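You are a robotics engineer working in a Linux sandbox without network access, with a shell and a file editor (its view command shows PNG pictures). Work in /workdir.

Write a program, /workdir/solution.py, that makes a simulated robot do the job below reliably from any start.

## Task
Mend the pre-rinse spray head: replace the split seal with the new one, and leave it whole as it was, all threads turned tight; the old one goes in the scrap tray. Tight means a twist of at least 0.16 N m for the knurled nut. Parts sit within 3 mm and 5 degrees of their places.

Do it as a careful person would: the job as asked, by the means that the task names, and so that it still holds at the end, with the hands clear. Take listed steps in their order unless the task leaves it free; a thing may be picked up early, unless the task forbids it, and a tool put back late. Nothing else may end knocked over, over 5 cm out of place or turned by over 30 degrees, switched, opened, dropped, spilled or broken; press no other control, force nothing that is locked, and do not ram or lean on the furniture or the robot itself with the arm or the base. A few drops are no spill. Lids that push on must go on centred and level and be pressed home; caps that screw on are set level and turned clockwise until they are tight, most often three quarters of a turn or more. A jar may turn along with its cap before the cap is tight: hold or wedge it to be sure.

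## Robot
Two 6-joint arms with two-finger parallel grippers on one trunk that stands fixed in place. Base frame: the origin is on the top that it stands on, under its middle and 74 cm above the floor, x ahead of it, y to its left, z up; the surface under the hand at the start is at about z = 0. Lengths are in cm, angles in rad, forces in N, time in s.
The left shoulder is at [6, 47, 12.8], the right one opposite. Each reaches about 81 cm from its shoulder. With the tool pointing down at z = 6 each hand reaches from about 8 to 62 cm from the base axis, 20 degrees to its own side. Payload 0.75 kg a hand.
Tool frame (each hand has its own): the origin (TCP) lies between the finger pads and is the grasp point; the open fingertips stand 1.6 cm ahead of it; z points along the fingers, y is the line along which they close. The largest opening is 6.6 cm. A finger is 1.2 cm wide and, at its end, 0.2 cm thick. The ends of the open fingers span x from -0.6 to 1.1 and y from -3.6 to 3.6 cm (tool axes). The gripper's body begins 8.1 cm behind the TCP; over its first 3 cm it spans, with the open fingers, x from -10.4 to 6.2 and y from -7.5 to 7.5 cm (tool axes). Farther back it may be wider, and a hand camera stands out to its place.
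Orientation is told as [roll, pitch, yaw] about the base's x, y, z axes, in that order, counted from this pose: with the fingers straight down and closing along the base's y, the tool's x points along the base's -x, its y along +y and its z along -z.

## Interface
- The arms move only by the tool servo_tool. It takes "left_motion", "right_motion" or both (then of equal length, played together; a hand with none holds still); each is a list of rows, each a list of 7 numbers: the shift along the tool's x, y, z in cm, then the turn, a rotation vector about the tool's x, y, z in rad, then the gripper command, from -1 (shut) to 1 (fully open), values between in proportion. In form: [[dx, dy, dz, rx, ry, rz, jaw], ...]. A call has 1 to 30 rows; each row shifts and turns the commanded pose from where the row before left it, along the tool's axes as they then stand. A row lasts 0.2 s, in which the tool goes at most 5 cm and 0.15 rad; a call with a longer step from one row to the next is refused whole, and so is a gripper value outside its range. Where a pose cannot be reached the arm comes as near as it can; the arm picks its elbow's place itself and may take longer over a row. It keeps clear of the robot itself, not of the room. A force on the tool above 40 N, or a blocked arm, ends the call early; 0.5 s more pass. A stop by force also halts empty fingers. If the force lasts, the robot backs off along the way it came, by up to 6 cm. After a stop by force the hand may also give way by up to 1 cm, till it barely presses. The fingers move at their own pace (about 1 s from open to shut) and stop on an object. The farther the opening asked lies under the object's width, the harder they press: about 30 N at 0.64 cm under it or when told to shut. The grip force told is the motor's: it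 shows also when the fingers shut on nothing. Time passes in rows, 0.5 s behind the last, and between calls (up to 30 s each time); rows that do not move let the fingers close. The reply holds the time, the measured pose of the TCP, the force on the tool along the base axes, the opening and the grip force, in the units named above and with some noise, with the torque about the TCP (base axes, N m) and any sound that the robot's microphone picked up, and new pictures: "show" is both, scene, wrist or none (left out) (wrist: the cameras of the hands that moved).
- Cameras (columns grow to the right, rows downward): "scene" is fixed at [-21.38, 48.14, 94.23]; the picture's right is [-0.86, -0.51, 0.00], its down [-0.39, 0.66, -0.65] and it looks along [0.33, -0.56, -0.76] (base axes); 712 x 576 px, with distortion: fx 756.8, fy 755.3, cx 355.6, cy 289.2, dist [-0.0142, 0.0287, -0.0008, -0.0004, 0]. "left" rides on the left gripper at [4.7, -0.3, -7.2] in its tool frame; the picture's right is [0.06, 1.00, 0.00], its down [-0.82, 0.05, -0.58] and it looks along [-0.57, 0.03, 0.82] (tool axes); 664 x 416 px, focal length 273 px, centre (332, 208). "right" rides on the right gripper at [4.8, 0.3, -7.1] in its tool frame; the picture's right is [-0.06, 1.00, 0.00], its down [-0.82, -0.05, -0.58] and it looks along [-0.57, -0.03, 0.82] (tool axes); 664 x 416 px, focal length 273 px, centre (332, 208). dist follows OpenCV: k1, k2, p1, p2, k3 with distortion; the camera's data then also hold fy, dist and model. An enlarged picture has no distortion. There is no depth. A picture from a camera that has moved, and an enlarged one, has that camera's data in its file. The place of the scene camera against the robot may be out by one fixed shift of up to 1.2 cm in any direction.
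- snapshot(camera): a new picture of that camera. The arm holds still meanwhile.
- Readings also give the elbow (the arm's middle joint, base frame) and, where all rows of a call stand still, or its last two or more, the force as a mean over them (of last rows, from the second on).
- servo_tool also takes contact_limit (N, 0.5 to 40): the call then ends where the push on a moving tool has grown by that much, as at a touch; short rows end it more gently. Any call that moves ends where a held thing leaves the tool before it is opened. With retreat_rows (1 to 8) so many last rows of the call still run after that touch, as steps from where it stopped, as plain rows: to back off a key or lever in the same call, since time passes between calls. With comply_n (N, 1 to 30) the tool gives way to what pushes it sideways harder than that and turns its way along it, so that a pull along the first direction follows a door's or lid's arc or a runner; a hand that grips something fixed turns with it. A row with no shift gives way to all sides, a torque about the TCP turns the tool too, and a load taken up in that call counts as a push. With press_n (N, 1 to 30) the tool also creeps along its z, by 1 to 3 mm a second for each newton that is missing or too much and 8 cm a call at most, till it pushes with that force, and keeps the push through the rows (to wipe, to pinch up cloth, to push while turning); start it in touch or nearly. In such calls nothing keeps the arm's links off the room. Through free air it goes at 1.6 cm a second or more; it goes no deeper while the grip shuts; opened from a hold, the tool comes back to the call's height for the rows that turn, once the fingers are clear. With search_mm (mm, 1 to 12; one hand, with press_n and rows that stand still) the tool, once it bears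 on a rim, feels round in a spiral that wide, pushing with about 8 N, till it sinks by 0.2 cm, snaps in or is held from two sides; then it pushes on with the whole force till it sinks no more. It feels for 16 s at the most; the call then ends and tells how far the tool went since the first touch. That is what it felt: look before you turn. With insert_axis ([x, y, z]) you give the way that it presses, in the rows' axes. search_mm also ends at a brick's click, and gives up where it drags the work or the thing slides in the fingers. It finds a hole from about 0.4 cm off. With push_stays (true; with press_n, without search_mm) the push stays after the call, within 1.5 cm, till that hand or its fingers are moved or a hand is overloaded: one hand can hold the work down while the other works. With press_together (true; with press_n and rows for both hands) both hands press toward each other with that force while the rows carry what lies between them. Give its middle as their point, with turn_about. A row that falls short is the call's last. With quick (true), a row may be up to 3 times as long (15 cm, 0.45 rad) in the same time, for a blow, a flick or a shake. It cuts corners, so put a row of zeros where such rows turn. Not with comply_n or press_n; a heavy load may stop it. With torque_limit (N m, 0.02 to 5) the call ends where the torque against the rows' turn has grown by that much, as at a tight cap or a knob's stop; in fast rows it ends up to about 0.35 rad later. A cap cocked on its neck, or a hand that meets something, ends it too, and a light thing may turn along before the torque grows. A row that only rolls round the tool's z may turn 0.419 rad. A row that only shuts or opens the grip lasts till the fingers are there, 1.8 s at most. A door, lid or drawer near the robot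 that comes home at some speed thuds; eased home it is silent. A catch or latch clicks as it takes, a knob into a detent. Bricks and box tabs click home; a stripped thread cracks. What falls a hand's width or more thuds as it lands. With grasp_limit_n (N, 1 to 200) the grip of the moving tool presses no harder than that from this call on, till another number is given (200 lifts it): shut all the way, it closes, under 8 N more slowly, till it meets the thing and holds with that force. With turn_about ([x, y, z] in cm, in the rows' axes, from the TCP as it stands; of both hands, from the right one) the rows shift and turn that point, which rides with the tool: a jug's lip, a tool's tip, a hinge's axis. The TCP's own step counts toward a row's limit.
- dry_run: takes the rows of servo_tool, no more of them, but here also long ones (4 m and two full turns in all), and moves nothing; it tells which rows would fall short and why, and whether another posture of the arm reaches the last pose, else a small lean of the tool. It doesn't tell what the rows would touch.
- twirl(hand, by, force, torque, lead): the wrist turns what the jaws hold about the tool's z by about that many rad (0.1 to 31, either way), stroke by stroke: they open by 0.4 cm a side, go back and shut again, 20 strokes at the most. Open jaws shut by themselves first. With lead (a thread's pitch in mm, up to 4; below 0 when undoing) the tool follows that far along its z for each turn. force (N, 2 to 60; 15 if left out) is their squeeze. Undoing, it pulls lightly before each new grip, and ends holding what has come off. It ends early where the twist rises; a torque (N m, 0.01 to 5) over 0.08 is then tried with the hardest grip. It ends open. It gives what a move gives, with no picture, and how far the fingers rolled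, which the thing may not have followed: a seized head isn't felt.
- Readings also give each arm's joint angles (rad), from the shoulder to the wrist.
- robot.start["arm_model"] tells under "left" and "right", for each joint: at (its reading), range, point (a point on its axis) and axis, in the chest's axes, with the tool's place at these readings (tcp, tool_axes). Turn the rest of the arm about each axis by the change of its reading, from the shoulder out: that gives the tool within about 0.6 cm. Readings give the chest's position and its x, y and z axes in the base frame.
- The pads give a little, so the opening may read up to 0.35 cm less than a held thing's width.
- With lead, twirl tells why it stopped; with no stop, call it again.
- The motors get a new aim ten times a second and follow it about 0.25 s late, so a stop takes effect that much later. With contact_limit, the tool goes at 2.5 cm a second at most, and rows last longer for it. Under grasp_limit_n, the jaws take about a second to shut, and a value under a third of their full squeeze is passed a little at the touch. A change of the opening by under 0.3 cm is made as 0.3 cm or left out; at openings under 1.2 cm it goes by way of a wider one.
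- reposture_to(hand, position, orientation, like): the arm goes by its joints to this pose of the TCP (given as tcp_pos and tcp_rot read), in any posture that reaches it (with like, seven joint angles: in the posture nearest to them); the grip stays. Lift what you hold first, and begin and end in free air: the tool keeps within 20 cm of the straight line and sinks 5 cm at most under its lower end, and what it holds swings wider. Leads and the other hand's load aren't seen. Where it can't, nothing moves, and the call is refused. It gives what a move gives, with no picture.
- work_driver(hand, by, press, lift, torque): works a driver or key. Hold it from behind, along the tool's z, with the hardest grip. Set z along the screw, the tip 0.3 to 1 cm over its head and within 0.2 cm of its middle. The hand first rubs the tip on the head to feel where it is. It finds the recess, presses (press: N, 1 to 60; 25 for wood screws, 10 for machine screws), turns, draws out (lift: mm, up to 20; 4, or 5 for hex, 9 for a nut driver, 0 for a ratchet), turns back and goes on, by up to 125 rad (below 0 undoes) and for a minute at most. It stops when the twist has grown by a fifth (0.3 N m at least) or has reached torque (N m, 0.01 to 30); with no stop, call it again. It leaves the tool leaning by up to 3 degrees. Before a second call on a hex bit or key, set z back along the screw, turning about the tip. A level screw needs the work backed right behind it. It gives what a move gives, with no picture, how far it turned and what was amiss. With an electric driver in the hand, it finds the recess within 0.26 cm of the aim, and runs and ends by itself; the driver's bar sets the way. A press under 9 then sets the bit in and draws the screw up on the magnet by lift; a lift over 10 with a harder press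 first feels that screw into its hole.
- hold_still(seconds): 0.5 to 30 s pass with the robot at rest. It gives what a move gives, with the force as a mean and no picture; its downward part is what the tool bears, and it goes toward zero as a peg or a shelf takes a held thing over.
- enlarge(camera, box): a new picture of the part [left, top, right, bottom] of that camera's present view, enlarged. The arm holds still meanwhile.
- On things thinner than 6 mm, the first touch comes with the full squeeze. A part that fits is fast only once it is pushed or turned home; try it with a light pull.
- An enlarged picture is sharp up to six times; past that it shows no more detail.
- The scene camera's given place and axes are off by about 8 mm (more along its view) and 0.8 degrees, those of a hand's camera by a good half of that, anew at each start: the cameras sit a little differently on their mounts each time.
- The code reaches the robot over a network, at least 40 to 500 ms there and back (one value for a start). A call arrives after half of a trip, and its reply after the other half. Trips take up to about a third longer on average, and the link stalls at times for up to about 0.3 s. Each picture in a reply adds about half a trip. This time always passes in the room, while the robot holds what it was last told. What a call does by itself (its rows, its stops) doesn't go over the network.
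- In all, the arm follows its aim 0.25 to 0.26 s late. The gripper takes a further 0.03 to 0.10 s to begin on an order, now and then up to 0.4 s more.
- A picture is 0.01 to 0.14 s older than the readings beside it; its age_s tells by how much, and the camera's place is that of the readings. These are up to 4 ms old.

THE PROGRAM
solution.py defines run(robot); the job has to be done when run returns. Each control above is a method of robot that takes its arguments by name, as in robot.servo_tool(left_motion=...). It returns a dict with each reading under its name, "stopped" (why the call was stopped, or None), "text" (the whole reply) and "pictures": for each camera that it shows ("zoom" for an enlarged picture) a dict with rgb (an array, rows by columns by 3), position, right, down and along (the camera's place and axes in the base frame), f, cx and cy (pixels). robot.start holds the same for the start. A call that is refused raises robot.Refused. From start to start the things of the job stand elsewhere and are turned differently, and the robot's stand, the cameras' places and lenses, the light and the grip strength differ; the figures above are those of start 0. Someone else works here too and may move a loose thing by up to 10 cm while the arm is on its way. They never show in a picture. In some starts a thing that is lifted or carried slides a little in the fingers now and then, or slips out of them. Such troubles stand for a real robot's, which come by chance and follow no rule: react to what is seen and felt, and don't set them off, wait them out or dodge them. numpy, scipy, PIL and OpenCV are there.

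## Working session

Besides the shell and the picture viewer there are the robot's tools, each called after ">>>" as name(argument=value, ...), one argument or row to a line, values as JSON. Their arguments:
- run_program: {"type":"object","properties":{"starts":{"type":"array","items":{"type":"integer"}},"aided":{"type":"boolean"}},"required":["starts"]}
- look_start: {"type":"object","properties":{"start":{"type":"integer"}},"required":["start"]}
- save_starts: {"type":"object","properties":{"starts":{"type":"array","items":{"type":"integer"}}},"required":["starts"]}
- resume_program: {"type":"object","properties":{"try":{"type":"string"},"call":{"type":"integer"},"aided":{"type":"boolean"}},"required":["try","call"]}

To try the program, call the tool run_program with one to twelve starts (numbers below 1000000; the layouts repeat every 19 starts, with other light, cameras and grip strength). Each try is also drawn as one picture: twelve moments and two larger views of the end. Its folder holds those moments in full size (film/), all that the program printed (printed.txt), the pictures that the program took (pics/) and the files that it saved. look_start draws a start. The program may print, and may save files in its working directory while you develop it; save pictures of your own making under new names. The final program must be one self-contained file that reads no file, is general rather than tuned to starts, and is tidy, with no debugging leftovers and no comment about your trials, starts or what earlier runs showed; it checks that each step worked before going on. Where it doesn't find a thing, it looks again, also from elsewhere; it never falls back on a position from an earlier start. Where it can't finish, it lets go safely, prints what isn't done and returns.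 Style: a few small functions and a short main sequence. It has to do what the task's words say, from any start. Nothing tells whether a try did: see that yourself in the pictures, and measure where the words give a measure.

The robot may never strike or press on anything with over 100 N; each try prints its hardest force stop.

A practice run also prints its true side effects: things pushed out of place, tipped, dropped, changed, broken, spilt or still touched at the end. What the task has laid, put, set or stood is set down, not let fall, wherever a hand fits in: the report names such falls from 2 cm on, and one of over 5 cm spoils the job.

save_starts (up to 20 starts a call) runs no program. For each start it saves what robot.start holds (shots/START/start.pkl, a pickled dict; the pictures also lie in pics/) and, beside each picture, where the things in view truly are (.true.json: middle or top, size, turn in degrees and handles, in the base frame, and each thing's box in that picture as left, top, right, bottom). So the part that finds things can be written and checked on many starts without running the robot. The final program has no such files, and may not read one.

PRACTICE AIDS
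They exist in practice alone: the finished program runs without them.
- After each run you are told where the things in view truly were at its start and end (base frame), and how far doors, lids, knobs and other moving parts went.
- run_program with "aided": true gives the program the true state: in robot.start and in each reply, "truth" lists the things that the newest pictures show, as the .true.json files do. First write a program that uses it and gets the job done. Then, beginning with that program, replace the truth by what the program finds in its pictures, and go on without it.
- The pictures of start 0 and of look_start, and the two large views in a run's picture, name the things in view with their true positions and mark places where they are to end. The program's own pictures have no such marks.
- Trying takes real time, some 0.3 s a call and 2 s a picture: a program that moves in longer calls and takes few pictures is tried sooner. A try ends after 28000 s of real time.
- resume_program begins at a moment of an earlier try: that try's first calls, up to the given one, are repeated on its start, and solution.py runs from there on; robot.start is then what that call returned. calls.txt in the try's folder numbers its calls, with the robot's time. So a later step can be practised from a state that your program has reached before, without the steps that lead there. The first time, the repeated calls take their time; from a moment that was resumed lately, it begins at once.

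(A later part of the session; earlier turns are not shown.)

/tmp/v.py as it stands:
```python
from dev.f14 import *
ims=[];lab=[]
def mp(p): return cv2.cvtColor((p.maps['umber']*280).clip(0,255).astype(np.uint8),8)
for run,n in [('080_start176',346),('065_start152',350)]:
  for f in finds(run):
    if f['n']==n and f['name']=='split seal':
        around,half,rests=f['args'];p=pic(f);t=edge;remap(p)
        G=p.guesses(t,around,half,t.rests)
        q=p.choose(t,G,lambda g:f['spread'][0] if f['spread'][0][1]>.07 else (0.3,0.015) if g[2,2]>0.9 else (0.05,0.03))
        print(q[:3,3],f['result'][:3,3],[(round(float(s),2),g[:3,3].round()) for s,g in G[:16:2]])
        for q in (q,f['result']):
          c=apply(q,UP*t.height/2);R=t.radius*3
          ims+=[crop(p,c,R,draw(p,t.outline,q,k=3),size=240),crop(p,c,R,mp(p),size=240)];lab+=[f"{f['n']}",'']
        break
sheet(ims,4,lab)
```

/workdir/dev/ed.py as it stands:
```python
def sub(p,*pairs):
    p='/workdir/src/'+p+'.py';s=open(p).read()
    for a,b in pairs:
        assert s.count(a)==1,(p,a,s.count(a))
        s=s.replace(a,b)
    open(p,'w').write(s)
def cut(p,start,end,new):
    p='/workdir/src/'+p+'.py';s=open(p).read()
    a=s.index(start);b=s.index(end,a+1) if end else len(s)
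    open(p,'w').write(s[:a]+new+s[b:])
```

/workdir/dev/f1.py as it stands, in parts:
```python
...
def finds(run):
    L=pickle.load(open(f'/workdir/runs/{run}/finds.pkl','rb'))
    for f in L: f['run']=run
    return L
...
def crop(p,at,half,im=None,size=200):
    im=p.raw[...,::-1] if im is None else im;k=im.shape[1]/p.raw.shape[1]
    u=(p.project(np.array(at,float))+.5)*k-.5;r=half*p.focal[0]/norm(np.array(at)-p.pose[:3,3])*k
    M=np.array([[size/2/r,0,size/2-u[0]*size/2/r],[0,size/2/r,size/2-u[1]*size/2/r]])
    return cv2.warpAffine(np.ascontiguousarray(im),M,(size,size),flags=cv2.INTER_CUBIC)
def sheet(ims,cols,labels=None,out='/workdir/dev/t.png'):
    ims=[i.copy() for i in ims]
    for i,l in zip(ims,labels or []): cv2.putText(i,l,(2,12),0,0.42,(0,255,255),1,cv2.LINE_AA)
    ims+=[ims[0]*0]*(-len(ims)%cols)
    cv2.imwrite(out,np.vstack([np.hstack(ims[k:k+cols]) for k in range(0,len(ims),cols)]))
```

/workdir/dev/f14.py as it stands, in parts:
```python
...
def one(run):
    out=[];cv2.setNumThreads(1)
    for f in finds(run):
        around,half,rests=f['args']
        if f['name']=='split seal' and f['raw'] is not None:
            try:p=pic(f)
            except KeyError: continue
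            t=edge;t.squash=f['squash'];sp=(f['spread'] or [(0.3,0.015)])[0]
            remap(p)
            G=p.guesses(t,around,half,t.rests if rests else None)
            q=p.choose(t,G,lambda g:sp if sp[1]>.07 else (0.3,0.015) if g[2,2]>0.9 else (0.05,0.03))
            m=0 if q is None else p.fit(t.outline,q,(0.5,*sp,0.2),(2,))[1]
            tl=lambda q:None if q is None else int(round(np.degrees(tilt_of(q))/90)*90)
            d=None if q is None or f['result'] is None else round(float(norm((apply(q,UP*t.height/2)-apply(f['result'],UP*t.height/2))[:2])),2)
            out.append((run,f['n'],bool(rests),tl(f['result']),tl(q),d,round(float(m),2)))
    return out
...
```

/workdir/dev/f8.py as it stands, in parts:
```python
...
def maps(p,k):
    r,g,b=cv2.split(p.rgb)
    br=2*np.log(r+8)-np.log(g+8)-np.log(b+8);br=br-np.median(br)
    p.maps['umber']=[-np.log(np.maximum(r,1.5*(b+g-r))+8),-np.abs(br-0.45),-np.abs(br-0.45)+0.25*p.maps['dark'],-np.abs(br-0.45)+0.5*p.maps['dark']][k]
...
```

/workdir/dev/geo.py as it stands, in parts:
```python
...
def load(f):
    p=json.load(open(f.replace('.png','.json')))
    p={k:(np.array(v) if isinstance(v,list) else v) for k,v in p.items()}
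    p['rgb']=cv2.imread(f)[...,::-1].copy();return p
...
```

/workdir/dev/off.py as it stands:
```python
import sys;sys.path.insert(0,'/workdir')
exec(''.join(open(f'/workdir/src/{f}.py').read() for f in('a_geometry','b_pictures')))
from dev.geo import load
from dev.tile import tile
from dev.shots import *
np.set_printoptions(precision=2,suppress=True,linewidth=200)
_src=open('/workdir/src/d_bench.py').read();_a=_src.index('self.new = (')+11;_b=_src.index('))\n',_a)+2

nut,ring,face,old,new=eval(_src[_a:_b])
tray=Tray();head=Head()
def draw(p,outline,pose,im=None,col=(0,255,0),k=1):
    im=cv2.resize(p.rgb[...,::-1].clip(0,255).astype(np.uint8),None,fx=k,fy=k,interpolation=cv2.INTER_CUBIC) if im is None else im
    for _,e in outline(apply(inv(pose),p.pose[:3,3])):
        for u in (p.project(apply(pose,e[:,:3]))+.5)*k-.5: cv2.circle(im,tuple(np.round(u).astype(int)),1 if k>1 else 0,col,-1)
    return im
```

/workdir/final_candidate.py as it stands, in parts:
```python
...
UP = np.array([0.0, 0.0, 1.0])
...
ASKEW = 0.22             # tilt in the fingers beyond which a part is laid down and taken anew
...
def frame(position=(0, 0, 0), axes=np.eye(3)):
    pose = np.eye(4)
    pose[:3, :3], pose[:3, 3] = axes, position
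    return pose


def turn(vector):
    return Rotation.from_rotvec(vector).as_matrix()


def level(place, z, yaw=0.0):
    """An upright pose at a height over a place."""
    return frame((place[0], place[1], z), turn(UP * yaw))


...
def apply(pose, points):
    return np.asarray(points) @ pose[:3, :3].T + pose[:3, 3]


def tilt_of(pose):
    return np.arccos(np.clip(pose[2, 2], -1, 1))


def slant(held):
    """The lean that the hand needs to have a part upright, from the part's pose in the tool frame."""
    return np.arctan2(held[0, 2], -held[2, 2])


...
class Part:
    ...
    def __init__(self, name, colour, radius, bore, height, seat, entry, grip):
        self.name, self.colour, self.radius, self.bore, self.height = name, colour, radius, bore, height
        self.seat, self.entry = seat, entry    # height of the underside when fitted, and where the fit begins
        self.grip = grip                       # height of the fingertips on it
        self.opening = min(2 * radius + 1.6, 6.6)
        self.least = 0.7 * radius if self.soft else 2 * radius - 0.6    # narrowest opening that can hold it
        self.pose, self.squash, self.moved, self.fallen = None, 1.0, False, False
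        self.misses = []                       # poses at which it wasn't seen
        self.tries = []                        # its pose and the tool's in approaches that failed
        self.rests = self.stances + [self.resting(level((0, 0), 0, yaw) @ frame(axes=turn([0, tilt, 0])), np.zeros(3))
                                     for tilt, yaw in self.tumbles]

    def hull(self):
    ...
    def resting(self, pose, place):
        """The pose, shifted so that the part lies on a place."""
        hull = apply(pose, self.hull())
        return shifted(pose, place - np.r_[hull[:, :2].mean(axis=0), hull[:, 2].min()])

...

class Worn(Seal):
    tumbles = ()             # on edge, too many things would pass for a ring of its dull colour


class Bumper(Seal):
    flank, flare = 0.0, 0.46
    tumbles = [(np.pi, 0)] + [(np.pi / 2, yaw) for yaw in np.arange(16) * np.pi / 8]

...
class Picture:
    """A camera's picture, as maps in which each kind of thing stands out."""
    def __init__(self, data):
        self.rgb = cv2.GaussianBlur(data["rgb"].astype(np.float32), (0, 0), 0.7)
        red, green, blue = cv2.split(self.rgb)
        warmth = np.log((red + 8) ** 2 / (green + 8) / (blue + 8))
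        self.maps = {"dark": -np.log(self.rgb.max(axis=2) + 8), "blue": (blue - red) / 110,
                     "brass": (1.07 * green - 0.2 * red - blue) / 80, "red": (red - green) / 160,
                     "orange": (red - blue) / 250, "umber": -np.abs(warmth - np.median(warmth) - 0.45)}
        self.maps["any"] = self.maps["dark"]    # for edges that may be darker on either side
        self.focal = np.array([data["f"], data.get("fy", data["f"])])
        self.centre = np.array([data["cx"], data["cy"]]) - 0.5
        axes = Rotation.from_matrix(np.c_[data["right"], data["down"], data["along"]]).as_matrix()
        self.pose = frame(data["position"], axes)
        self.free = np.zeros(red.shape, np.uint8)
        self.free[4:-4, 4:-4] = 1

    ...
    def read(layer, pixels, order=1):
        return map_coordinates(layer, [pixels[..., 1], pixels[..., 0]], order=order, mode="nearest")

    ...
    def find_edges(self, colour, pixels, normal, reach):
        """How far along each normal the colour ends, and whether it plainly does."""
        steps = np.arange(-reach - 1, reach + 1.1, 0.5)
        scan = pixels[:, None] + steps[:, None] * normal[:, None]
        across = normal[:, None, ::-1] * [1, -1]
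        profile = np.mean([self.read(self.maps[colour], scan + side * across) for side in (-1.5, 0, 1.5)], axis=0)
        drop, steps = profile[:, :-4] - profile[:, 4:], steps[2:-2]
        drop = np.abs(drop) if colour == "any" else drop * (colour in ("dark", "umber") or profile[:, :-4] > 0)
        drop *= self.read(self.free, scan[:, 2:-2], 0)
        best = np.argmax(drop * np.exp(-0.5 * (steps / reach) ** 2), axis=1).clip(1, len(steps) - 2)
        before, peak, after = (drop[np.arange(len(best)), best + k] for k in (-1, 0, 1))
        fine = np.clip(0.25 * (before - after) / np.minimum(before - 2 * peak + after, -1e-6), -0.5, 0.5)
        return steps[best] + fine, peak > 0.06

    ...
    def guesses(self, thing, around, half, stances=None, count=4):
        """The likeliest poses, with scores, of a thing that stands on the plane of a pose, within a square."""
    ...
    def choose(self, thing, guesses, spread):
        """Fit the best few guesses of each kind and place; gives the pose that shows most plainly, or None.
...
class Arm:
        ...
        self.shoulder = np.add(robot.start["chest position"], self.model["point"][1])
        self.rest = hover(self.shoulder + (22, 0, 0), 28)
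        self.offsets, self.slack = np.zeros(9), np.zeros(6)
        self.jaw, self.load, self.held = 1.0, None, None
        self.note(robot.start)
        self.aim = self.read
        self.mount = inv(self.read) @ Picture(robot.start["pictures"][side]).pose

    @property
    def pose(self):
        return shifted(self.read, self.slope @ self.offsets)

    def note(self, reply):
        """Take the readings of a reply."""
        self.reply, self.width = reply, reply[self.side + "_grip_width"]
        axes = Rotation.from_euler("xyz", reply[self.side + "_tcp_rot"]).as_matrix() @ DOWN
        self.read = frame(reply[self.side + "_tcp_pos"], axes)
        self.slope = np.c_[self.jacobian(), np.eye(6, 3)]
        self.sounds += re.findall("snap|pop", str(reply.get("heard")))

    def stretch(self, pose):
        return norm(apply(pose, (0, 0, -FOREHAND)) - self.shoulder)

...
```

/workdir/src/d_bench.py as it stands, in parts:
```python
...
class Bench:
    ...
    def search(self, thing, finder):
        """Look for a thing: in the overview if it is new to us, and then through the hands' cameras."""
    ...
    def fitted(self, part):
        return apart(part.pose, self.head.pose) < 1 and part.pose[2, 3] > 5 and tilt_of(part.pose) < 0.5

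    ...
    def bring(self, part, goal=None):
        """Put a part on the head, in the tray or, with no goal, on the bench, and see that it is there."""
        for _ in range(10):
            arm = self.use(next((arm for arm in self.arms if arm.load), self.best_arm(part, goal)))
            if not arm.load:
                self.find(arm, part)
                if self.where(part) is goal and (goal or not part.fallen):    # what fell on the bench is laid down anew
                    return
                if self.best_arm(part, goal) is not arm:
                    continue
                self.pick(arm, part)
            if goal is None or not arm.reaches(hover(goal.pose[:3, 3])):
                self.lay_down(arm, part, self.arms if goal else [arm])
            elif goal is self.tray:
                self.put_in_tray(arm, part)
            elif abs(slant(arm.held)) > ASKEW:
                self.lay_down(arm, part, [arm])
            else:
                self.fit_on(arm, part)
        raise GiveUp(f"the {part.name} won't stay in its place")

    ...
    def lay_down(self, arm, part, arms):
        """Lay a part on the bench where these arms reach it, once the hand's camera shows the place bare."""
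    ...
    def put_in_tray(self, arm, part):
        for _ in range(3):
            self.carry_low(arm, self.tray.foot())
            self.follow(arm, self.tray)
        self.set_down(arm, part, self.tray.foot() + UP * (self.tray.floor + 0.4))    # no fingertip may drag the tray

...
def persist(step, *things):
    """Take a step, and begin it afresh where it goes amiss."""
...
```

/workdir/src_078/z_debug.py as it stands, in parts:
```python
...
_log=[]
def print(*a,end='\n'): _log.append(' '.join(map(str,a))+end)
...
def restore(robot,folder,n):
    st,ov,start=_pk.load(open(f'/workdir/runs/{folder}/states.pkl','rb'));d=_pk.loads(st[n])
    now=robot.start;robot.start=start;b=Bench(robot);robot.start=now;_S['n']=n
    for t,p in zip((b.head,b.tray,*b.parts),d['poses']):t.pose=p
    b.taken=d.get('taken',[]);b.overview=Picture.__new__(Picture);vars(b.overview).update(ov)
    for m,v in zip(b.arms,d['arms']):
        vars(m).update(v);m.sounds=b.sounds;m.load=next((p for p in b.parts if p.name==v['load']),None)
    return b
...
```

View /workdir/dev/t.png

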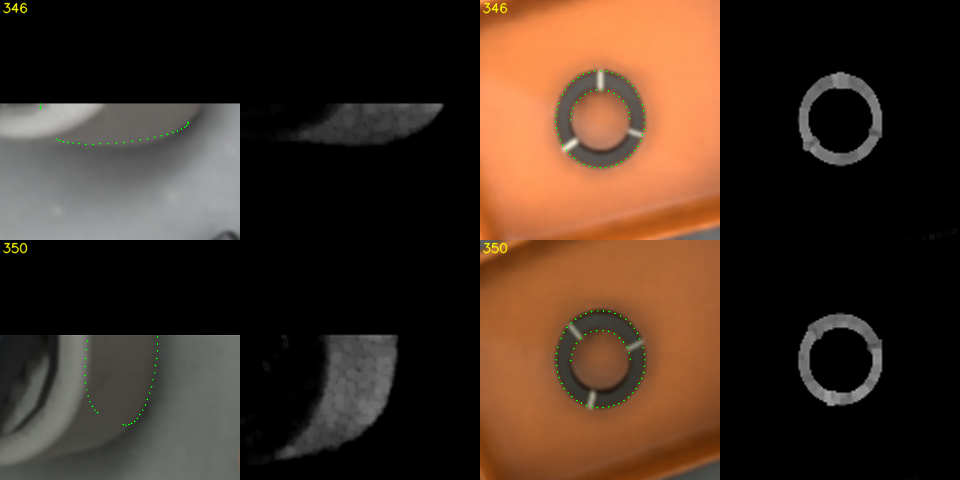

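```bash
cd /workdir && for cfg in "G=1.3 O=9 PEAK=0.45" "G=1.6 O=0.5 PEAK=0.45"; do echo $cfg; env $cfg python3 -m dev.f14 068 071 079 080 065 064 063; done
```

```text
G=1.3 O=9 PEAK=0.45
loose/old/new (False, '0', '0') 263
loose/old/new (True, '0', '0') 284
loose/old/new (True, '0', '90') 1
loose/old/new (True, 'None', '90') 1
loose/old/new (True, 'None', 'None') 3
[[0.   0.01 0.03 0.06 0.12]
 [0.72 0.78 0.88 0.96 1.  ]]
[[0.   0.   0.01 0.03 8.72]
 [0.73 0.86 0.94 1.   1.  ]]
[('068_start1008', 361, None, 90, None, 0.98), ('071_start1014', 321, 0, 90, 8.72, 0.94)]
G=1.6 O=0.5 PEAK=0.45
loose/old/new (False, '0', '0') 263
loose/old/new (True, '0', '0') 284
loose/old/new (True, '0', '90') 1
loose/old/new (True, 'None', '90') 1
loose/old/new (True, 'None', 'None') 3
[[0.   0.01 0.02 0.04 0.09]
 [0.7  0.78 0.86 0.94 1.  ]]
[[ 0.    0.    0.01  0.03 12.74]
 [ 0.75  0.86  0.95  1.    1.  ]]
[('068_start1008', 361, None, 90, None, 1.0), ('071_start1014', 321, 0, 90, 12.74, 0.83)]
```

```bash
cd /workdir && sed -i "s/\[('080_start176',346),('065_start152',350)\]/[('071_start1014',321),('068_start1008',361)]/; s/print(q\[:3,3\],f\['result'\]\[:3,3\],/print(q[:3,3],/; s/for q in (q,f\['result'\]):/for q in (q,f['result'] if f['result'] is not None else q):/; s/(p.maps\['umber'\]\*280)/(p.maps['umber']*140+110)/" /tmp/v.py; G=1.3 O=9 PEAK=0.45 python3 - < /tmp/v.py | cut -c1-200; grep -h survey runs/071_start1014/log.txt runs/068_start1008/log.txt
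```

```text
[17.03 20.49  1.8 ] [(0.69, array([17., 24.,  2.])), (0.68, array([17., 26.,  2.])), (0.67, array([25., 21.,  2.])), (0.52, array([22., 16.,  0.])), (0.5, array([26., 17.,  2.])), (0.48, array([28., 2
[17.62  6.69  1.81] [(0.49, array([-2., 20.,  2.])), (0.45, array([-3., 23.,  2.])), (0.44, array([-2., 22.,  2.])), (0.43, array([18.,  7.,  2.])), (0.4, array([-3., 23.,  2.])), (0.38, array([27.,  
survey [18 29s] [19.9  2.4] -0.1 tray [12.04 22.9 ] seal [  8.04 -21.03]
survey [17 34s] [10.4  7. ] 0.2 tray [ 0.97 24.56] seal [  8.51 -14.14]
```

View /workdir/dev/t.png

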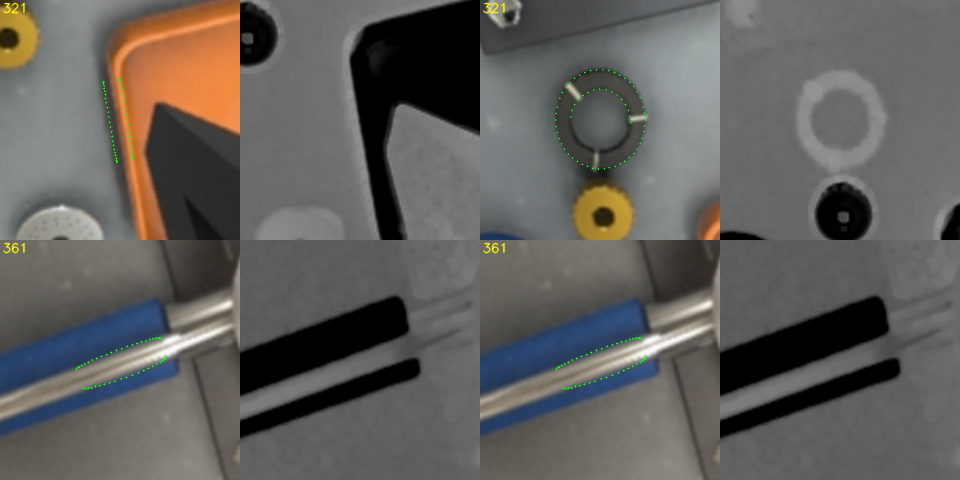

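```bash
cd /workdir && python3 - <<'E'
import sys;sys.path.insert(0,'/workdir/dev')
from ed import *
sub('a_geometry',
('''        self.rests = self.stances + [self.resting(level((0, 0), 0, yaw) @ frame(axes=turn([0, tilt, 0])), np.zeros(3))
                                     for tilt, yaw in self.tumbles]
''','''
    @property
    def rests(self):
        """All the ways in which it can lie on the origin."""
        return self.stances + [self.resting(level((0, 0), 0, yaw) @ frame(axes=turn([0, tilt, 0])), np.zeros(3))
                               for tilt, yaw in self.tumbles]
'''),
('''class Worn(Seal):
    tumbles = ()             # on edge, too many things would pass for a ring of its dull colour
''','''class Worn(Seal):
    """Its colour is so dull that other things can pass for it on edge, so it is sought on edge only after a fall."""

    @property
    def rests(self):
        return super().rests if self.fallen or tilt_of(self.pose) > ASKEW else self.stances
'''))
sub('b_pictures',
('''        warmth = np.log((red + 8) ** 2 / (green + 8) / (blue + 8))
''','''        warmth = np.log((red + 8) ** 2 / (green + 8) / (blue + 8))
        umber = np.maximum(0.9 - 3 * np.abs(warmth - np.median(warmth) - 0.3), 0)    # a little warmer than the bench
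'''),
('''"umber": -np.abs(warmth - np.median(warmth) - 0.45)}''','''"umber": cv2.morphologyEx(umber, cv2.MORPH_OPEN, np.ones((3, 3)))}'''),
('''(colour in ("dark", "umber") or profile''','''(colour == "dark" or profile'''))
sub('d_bench',
('''            elif goal is self.tray:
                self.put_in_tray(arm, part)
            elif abs(slant(arm.held)) > ASKEW:
                self.lay_down(arm, part, [arm])
''','''            elif abs(slant(arm.held)) > ASKEW:
                self.lay_down(arm, part, [arm])
            elif goal is self.tray:
                self.put_in_tray(arm, part)
'''))
E
echo "old.pose=np.eye(4)" >> dev/off.py
sed -i 's/            t=edge;t.squash/            t=old;t.squash/; s/^            remap(p)$//' dev/f14.py; python3 -m dev.f14 068 071 079 080 065 064 063 053 052; grep -n "pick\|take" /dev/null; python3 - <<'E'
import re
print([l for l in open('/workdir/runs/081_start190/printed.txt')][:3])
E
grep -n "hold_still" runs/081_start190/calls.txt | head
```

```text
loose/old/new (False, '0', '0') 369
loose/old/new (True, '0', '0') 373
loose/old/new (True, '0', 'None') 9
loose/old/new (True, 'None', '0') 28
loose/old/new (True, 'None', '90') 4
loose/old/new (True, 'None', 'None') 57
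[[0.   0.02 0.12 0.18 0.31]
 [0.55 0.75 0.81 0.9  1.  ]]
[[ 0.    0.    0.02  0.08 20.44]
 [ 0.62  0.77  0.95  1.    1.  ]]
[('068_start1008', 368, 0, 0, 0.34, 0.78), ('053_start112', 291, 0, 0, 0.44, 0.89), ('053_start112', 299, None, 90, None, 0.94), ('053_start112', 728, None, 0, None, 0.69), ('053_start112', 732, None, 0, None, 0.76), ('053_start112', 735, None, 0, None, 0.83), ('053_start112', 737, None, 90, None, 0.94), ('053_start112', 739, 0, None, None, 0.0), ('053_start112', 742, None, 0, None, 0.62), ('053_start112', 747, None, 0, None, 0.69), ('053_start112', 750, None, 0, None, 0.66), ('053_start112', 753, None, 0, None, 0.75), ('053_start112', 762, 0, None, None, 0.0), ('053_start112', 770, None, 90, None, 0.92), ('053_start112', 772, None, 0, None, 0.74), ('053_start112', 774, None, 0, None, 0.69), ('053_start112', 777, None, 0, None, 0.64), ('053_start112', 785, 0, 0, 11.48, 0.74), ('053_start112', 792, None, 90, None, 0.91), ('053_start112', 794, None, 0, None, 0.7), ('053_start112', 797, None, 0, None, 0.61), ('053_start112', 800, None, 0, None, 0.75), ('053_start112', 809, 0, None, None, 0.0), ('053_start112', 813, None, 0, None, 0.78), ('053_start112', 832, None, 0, None, 0.72), ('053_start112', 838, 0, None, None, 0.0), ('053_start112', 853, None, 0, None, 0.71), ('053_start112', 872, None, 0, None, 0.88), ('053_start112', 883, 0, None, None, 0.0), ('053_start112', 897, None, 0, None, 0.7)]
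['Again, since the spray face slipped out of the fingers.\n', 'Again, since the split seal slipped out of the fingers.\n', "Again, since the split seal wasn't where it was last seen.\n"]
250:250 324.0 s hold_still
321:321 402.0 s hold_still
```

```bash
cd /workdir && cat > /tmp/v.py <<'E'
from dev.f14 import *
ims=[];lab=[]
for run in ['053_start112']:
  for f in finds(run):
    if f['name']=='split seal' and f['n'] in(299,728,732,735,737,739,742,747,750,753,762,770,774,785,800,872):
        around,half,rests=f['args'];p=pic(f);t=old
        G=p.guesses(t,around,half,t.rests);sp=(f['spread'] or [(0.3,0.015)])[0]
        q=p.choose(t,G,lambda g:sp if sp[1]>.07 else (0.3,0.015));tag='new'
        if q is None: q=f['result'];tag='old'
        c=apply(q,UP*t.height/2);R=t.radius*3
        ims+=[crop(p,c,R,draw(p,t.outline,q,k=3),size=200)];lab+=[f"{f['n']} {tag} {c.round()} {sp[1]}"]
sheet(ims,4,lab)
E
python3 - < /tmp/v.py
```

```text
(no output)
```

View /workdir/dev/t.png

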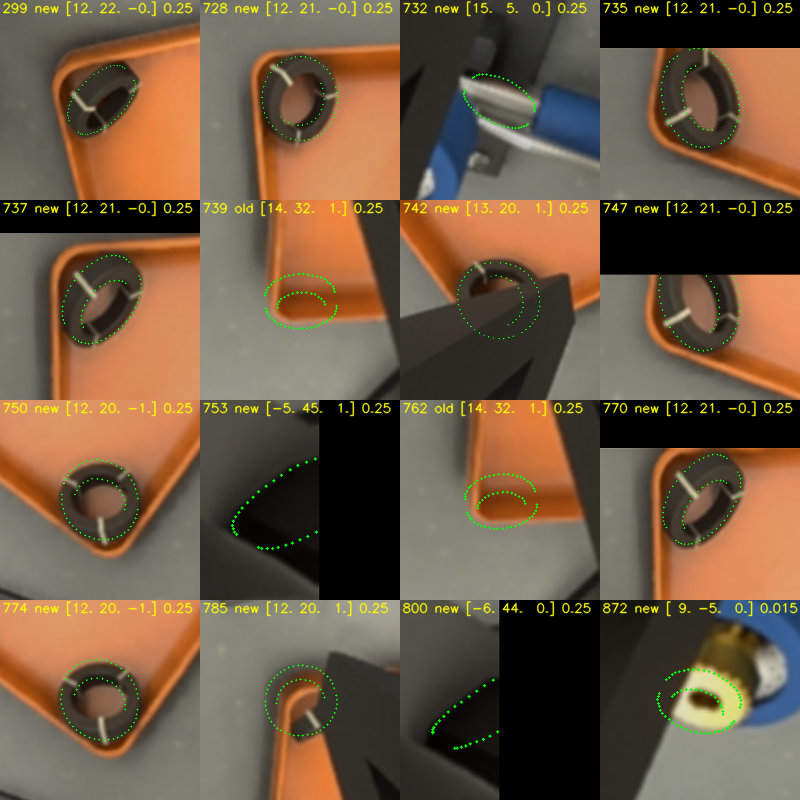

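```bash
cd /workdir && grep -E "  (find|pick|put_in_tray|lay_down) .*split" runs/082_start190/log.txt | head -4; sed -n 316,324p runs/081_start190/calls.txt | tr '\n' ';'; cat > /tmp/t.py <<'E'

def trial(robot):
    n=int(re.search(r'find \w+ split seal \[(\d+)',open('/workdir/runs/082_start190/log.txt').read())[1])
    b=restore(robot,'082_start190',n);p=b.old
    r=robot.hold_still(seconds=.5)
    for a in b.arms: a.load=None;a.note(r);a.aim=a.read;a.jaw=-1 if a.width<1 else 1
    b.face.pose=level((21.8,-31.7),0);b.ring.pose=level((15.8,-24.3),0)
    p.fallen=p.moved=True;p.pose=level((14,0),0)
    try: persist(b.bring,p,b.tray)
    except GiveUp as e: print(e)
    finally: _log[:]=[l[:135]+'\n'*(len(l)>135) for l in _log if not re.search('held|  find|reg |fitted.*False|scrap',l)][:36]
E
dev/mk /tmp/t.py
```

```text
  find right split seal [256 337s]
  pick right split seal [262 344s]
  put_in_tray right split seal [280 361s]
  find left split seal [301 390s]
316 394.7 s servo_tool;317 395.6 s servo_tool;318 396.7 s servo_tool;319 398.2 s servo_tool;320 400.3 s servo_tool;321 402.0 s hold_still;322 403.8 s servo_tool;323 406.1 s servo_tool;324 410.2 s servo_tool;1349 solution.py
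```

>>> resume_program(
  try="081_start190",
  call=321,
  aided=true,
)

```text
start 190: the program ran to its end; ended at 521 s after 65 calls; force stops 0; side effects: none; picture: runs/083_start190/film.png
truly, at the start (base frame, cm): new seal middle [6.5, -14.9, 0.5], turned -117.0 degrees; spray face middle [17.5, -8.0, 8.4], turned -90.0 degrees; bumper ring middle [17.5, -8.0, 7.7], turned -90.0 degrees; knurled nut middle [17.5, -8.0, 9.9], turned -90.0 degrees; spray scrap top [15.1, 6.8, 0.4], turned -110.0 degrees; leaflet middle [53.6, -8.1, 13.3], turned -86.0 degrees; tap spares box middle [56.5, -54.0, 5.0], turned -95.0 degrees
truly, at the end (base frame, cm): new seal middle [6.5, -14.9, 0.5], turned -117.0 degrees; spray face middle [21.1, -30.5, 0.5], turned -83.0 degrees; bumper ring middle [15.1, -23.1, 1.7], turned -89.0 degrees; knurled nut middle [21.1, -21.5, 1.1], turned 119.0 degrees; split seal middle [10.7, 1.0, 1.7], turned 159.0 degrees; spray scrap top [15.1, 6.8, 0.4], turned -110.0 degrees; scrap tray middle [15.1, 6.8, 1.3], turned -110.0 degrees
   grasp [-0.52  0.    0.6 ]
   sight split seal True 0.98 [12.13 -0.23 -0.91] tilt 90.4 69.0 z 15.9  true [10.7, 1.0, 1.7] tilt 90
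  pick left split seal [265 421s]
   grasp [1.21 0.51 0.6 ]
   sight split seal False 0.16 [12.13 -0.23 -0.91] tilt 90.4 69.0 z 7.8  true [10.7, 1.0, 1.7] tilt 90
Again, since the split seal is no longer under the hand.
   grasp [1.21 0.51 0.6 ]
   sight split seal True 0.69 [ 6.04 -0.29  0.21] tilt 95.0 5.0 z 15.9  true [10.7, 1.0, 1.7] tilt 90
  pick left split seal [272 435s]
   grasp [0.08 0.68 0.  ]
   sight split seal False 0.5 [ 6.04 -0.29  0.21] tilt 95.0 5.0 z 8.9  true [10.7, 1.0, 1.7] tilt 90
Again, since the split seal is no longer under the hand.
   grasp [0.08 0.51 0.  ]
   sight split seal True 0.98 [11.98 -0.2  -0.71] tilt 88.1 68.0 z 16.1  true [10.7, 1.0, 1.7] tilt 90
  pick left split seal [281 449s]
   grasp [1.19 0.51 0.6 ]
   sight split seal True 1.0 [12.18  0.12 -0.56] tilt 91.9 68.0 z 8.0  true [10.7, 1.0, 1.7] tilt 90
   sight split seal False 0.26 [12.18  0.12 -0.56] tilt 91.9 68.0 z 5.3  true [10.7, 1.0, 1.7] tilt 90
Again, since the split seal is no longer under the hand.
   grasp [-1.16 -0.51  0.  ]
   sight split seal False 0.56 [12.18  0.12 -0.56] tilt 91.9 68.0 z 16.0  true [10.7, 1.0, 1.7] tilt 90
Again, since the split seal wasn't where it was last seen.
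   grasp [-0.39  0.51  1.1 ]
   sight split seal True 0.67 [ 14.94 -10.06   0.08] tilt 101.2 152.0 z 15.2  true [10.7, 1.0, 1.7] tilt 90
   grasp [ 0.03 -0.68  0.  ]
   sight split seal True 0.81 [13.45  1.07 -0.96] tilt 33.5 -5.0 z 16.0  true [10.7, 1.0, 1.7] tilt 90
```

```bash
cd /workdir && cat > /tmp/v.py <<'E'
from dev.f14 import *
ims=[];lab=[]
run='083_start190'
fs=sorted(glob.glob(f'/workdir/runs/{run}/pics/*_left.png')+glob.glob(f'/workdir/runs/{run}/pics/*_right.png'),key=lambda j:int(os.path.basename(j).split('_')[0]))
print(len(fs))
for j in fs[:12]:
    d=json.load(open(j[:-3]+'json'));d['rgb']=cv2.imread(j)[...,::-1];p=Picture(d);p.raw=d['rgb']
    ims.append(cv2.resize(d['rgb'][:300,130:530,::-1],None,fx=.7,fy=.7,interpolation=cv2.INTER_AREA));lab.append(os.path.basename(j))
sheet(ims,4,lab)
E
python3 - < /tmp/v.py
```

```text
12
```

View /workdir/dev/t.png

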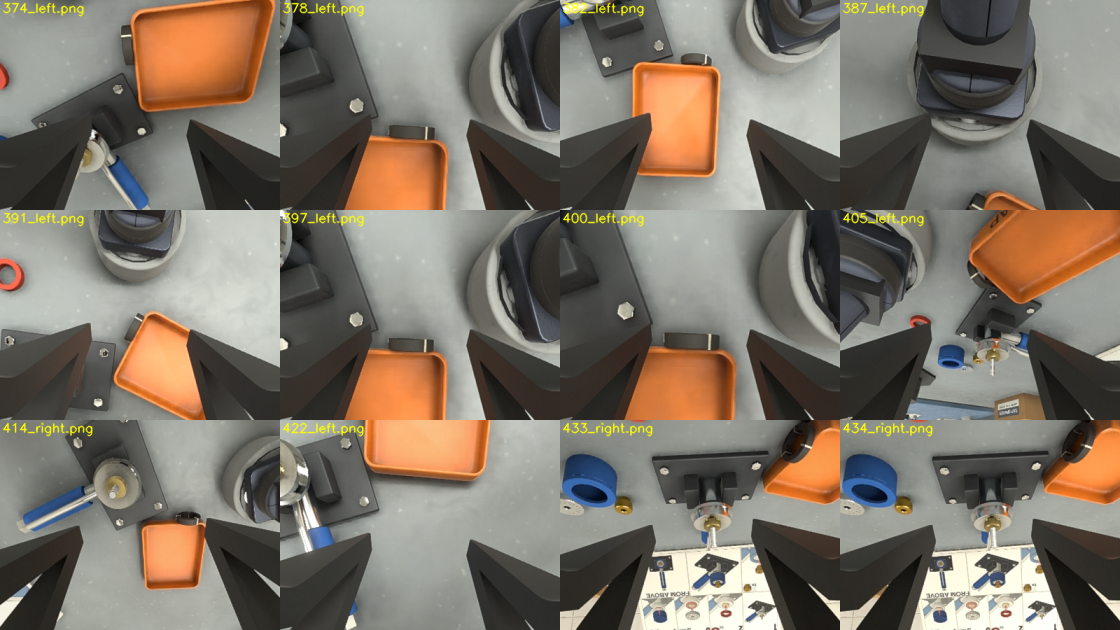

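```bash
cd /workdir && cat > /tmp/v.py <<'E'
from dev.f14 import *
ims=[];lab=[]
run='083_start190'
for n in('378_left','400_left','382_left','433_right'):
    j=f'/workdir/runs/{run}/pics/{n}.png'
    d=json.load(open(j[:-3]+'json'));d['rgb']=cv2.imread(j)[...,::-1];p=Picture(d)
    r,g,b=cv2.split(p.rgb);w=np.log((r+8)**2/(g+8)/(b+8));print(n,np.percentile(w,[10,25,35,50,75]))
    ims.append(cv2.resize(cv2.cvtColor((p.maps['umber']*280).astype(np.uint8),8),None,fx=.6,fy=.6,interpolation=cv2.INTER_AREA));lab.append(n)
sheet(ims,2,lab)
E
python3 - < /tmp/v.py
```

```text
378_left [-0.03 -0.01  0.01  0.08  0.23]
400_left [-0.03 -0.01  0.01  0.08  0.31]
382_left [-0.03 -0.02 -0.01  0.01  0.1 ]
433_right [-0.    0.02  0.05  0.16  0.2 ]
```

View /workdir/dev/t.png

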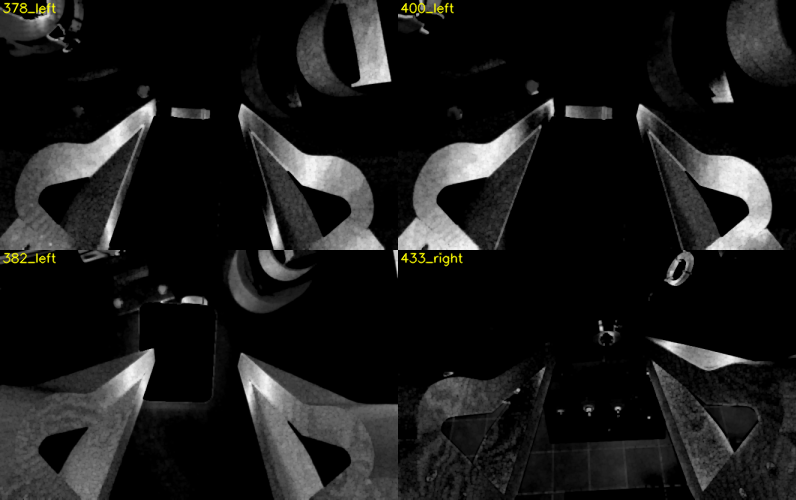

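```bash
cd /workdir && ls && wc -l src/*.py && cat dev/mk && ls runs | tail -5
```

```text
dev
final_candidate.py
pics
runs
shots
solution.py
src
src_036
src_041
src_048
src_053
src_058
src_064
src_070
src_078
start0
  356 src/a_geometry.py
  168 src/b_pictures.py
  236 src/c_arm.py
  462 src/d_bench.py
  116 src/z_debug.py
 1338 total
#!/bin/bash
cd /workdir; cat src/a_geometry.py src/b_pictures.py src/c_arm.py src/d_bench.py > solution.py
[ "$1" = final ] || cat src/z_debug.py >> solution.py
[ -n "$1" ] && [ "$1" != final ] && cat "$1" >> solution.py
python3 -c "import ast;ast.parse(open('/workdir/solution.py').read())"; wc -l solution.py
081_start195
082_start189
082_start190
082_start195
083_start190
```

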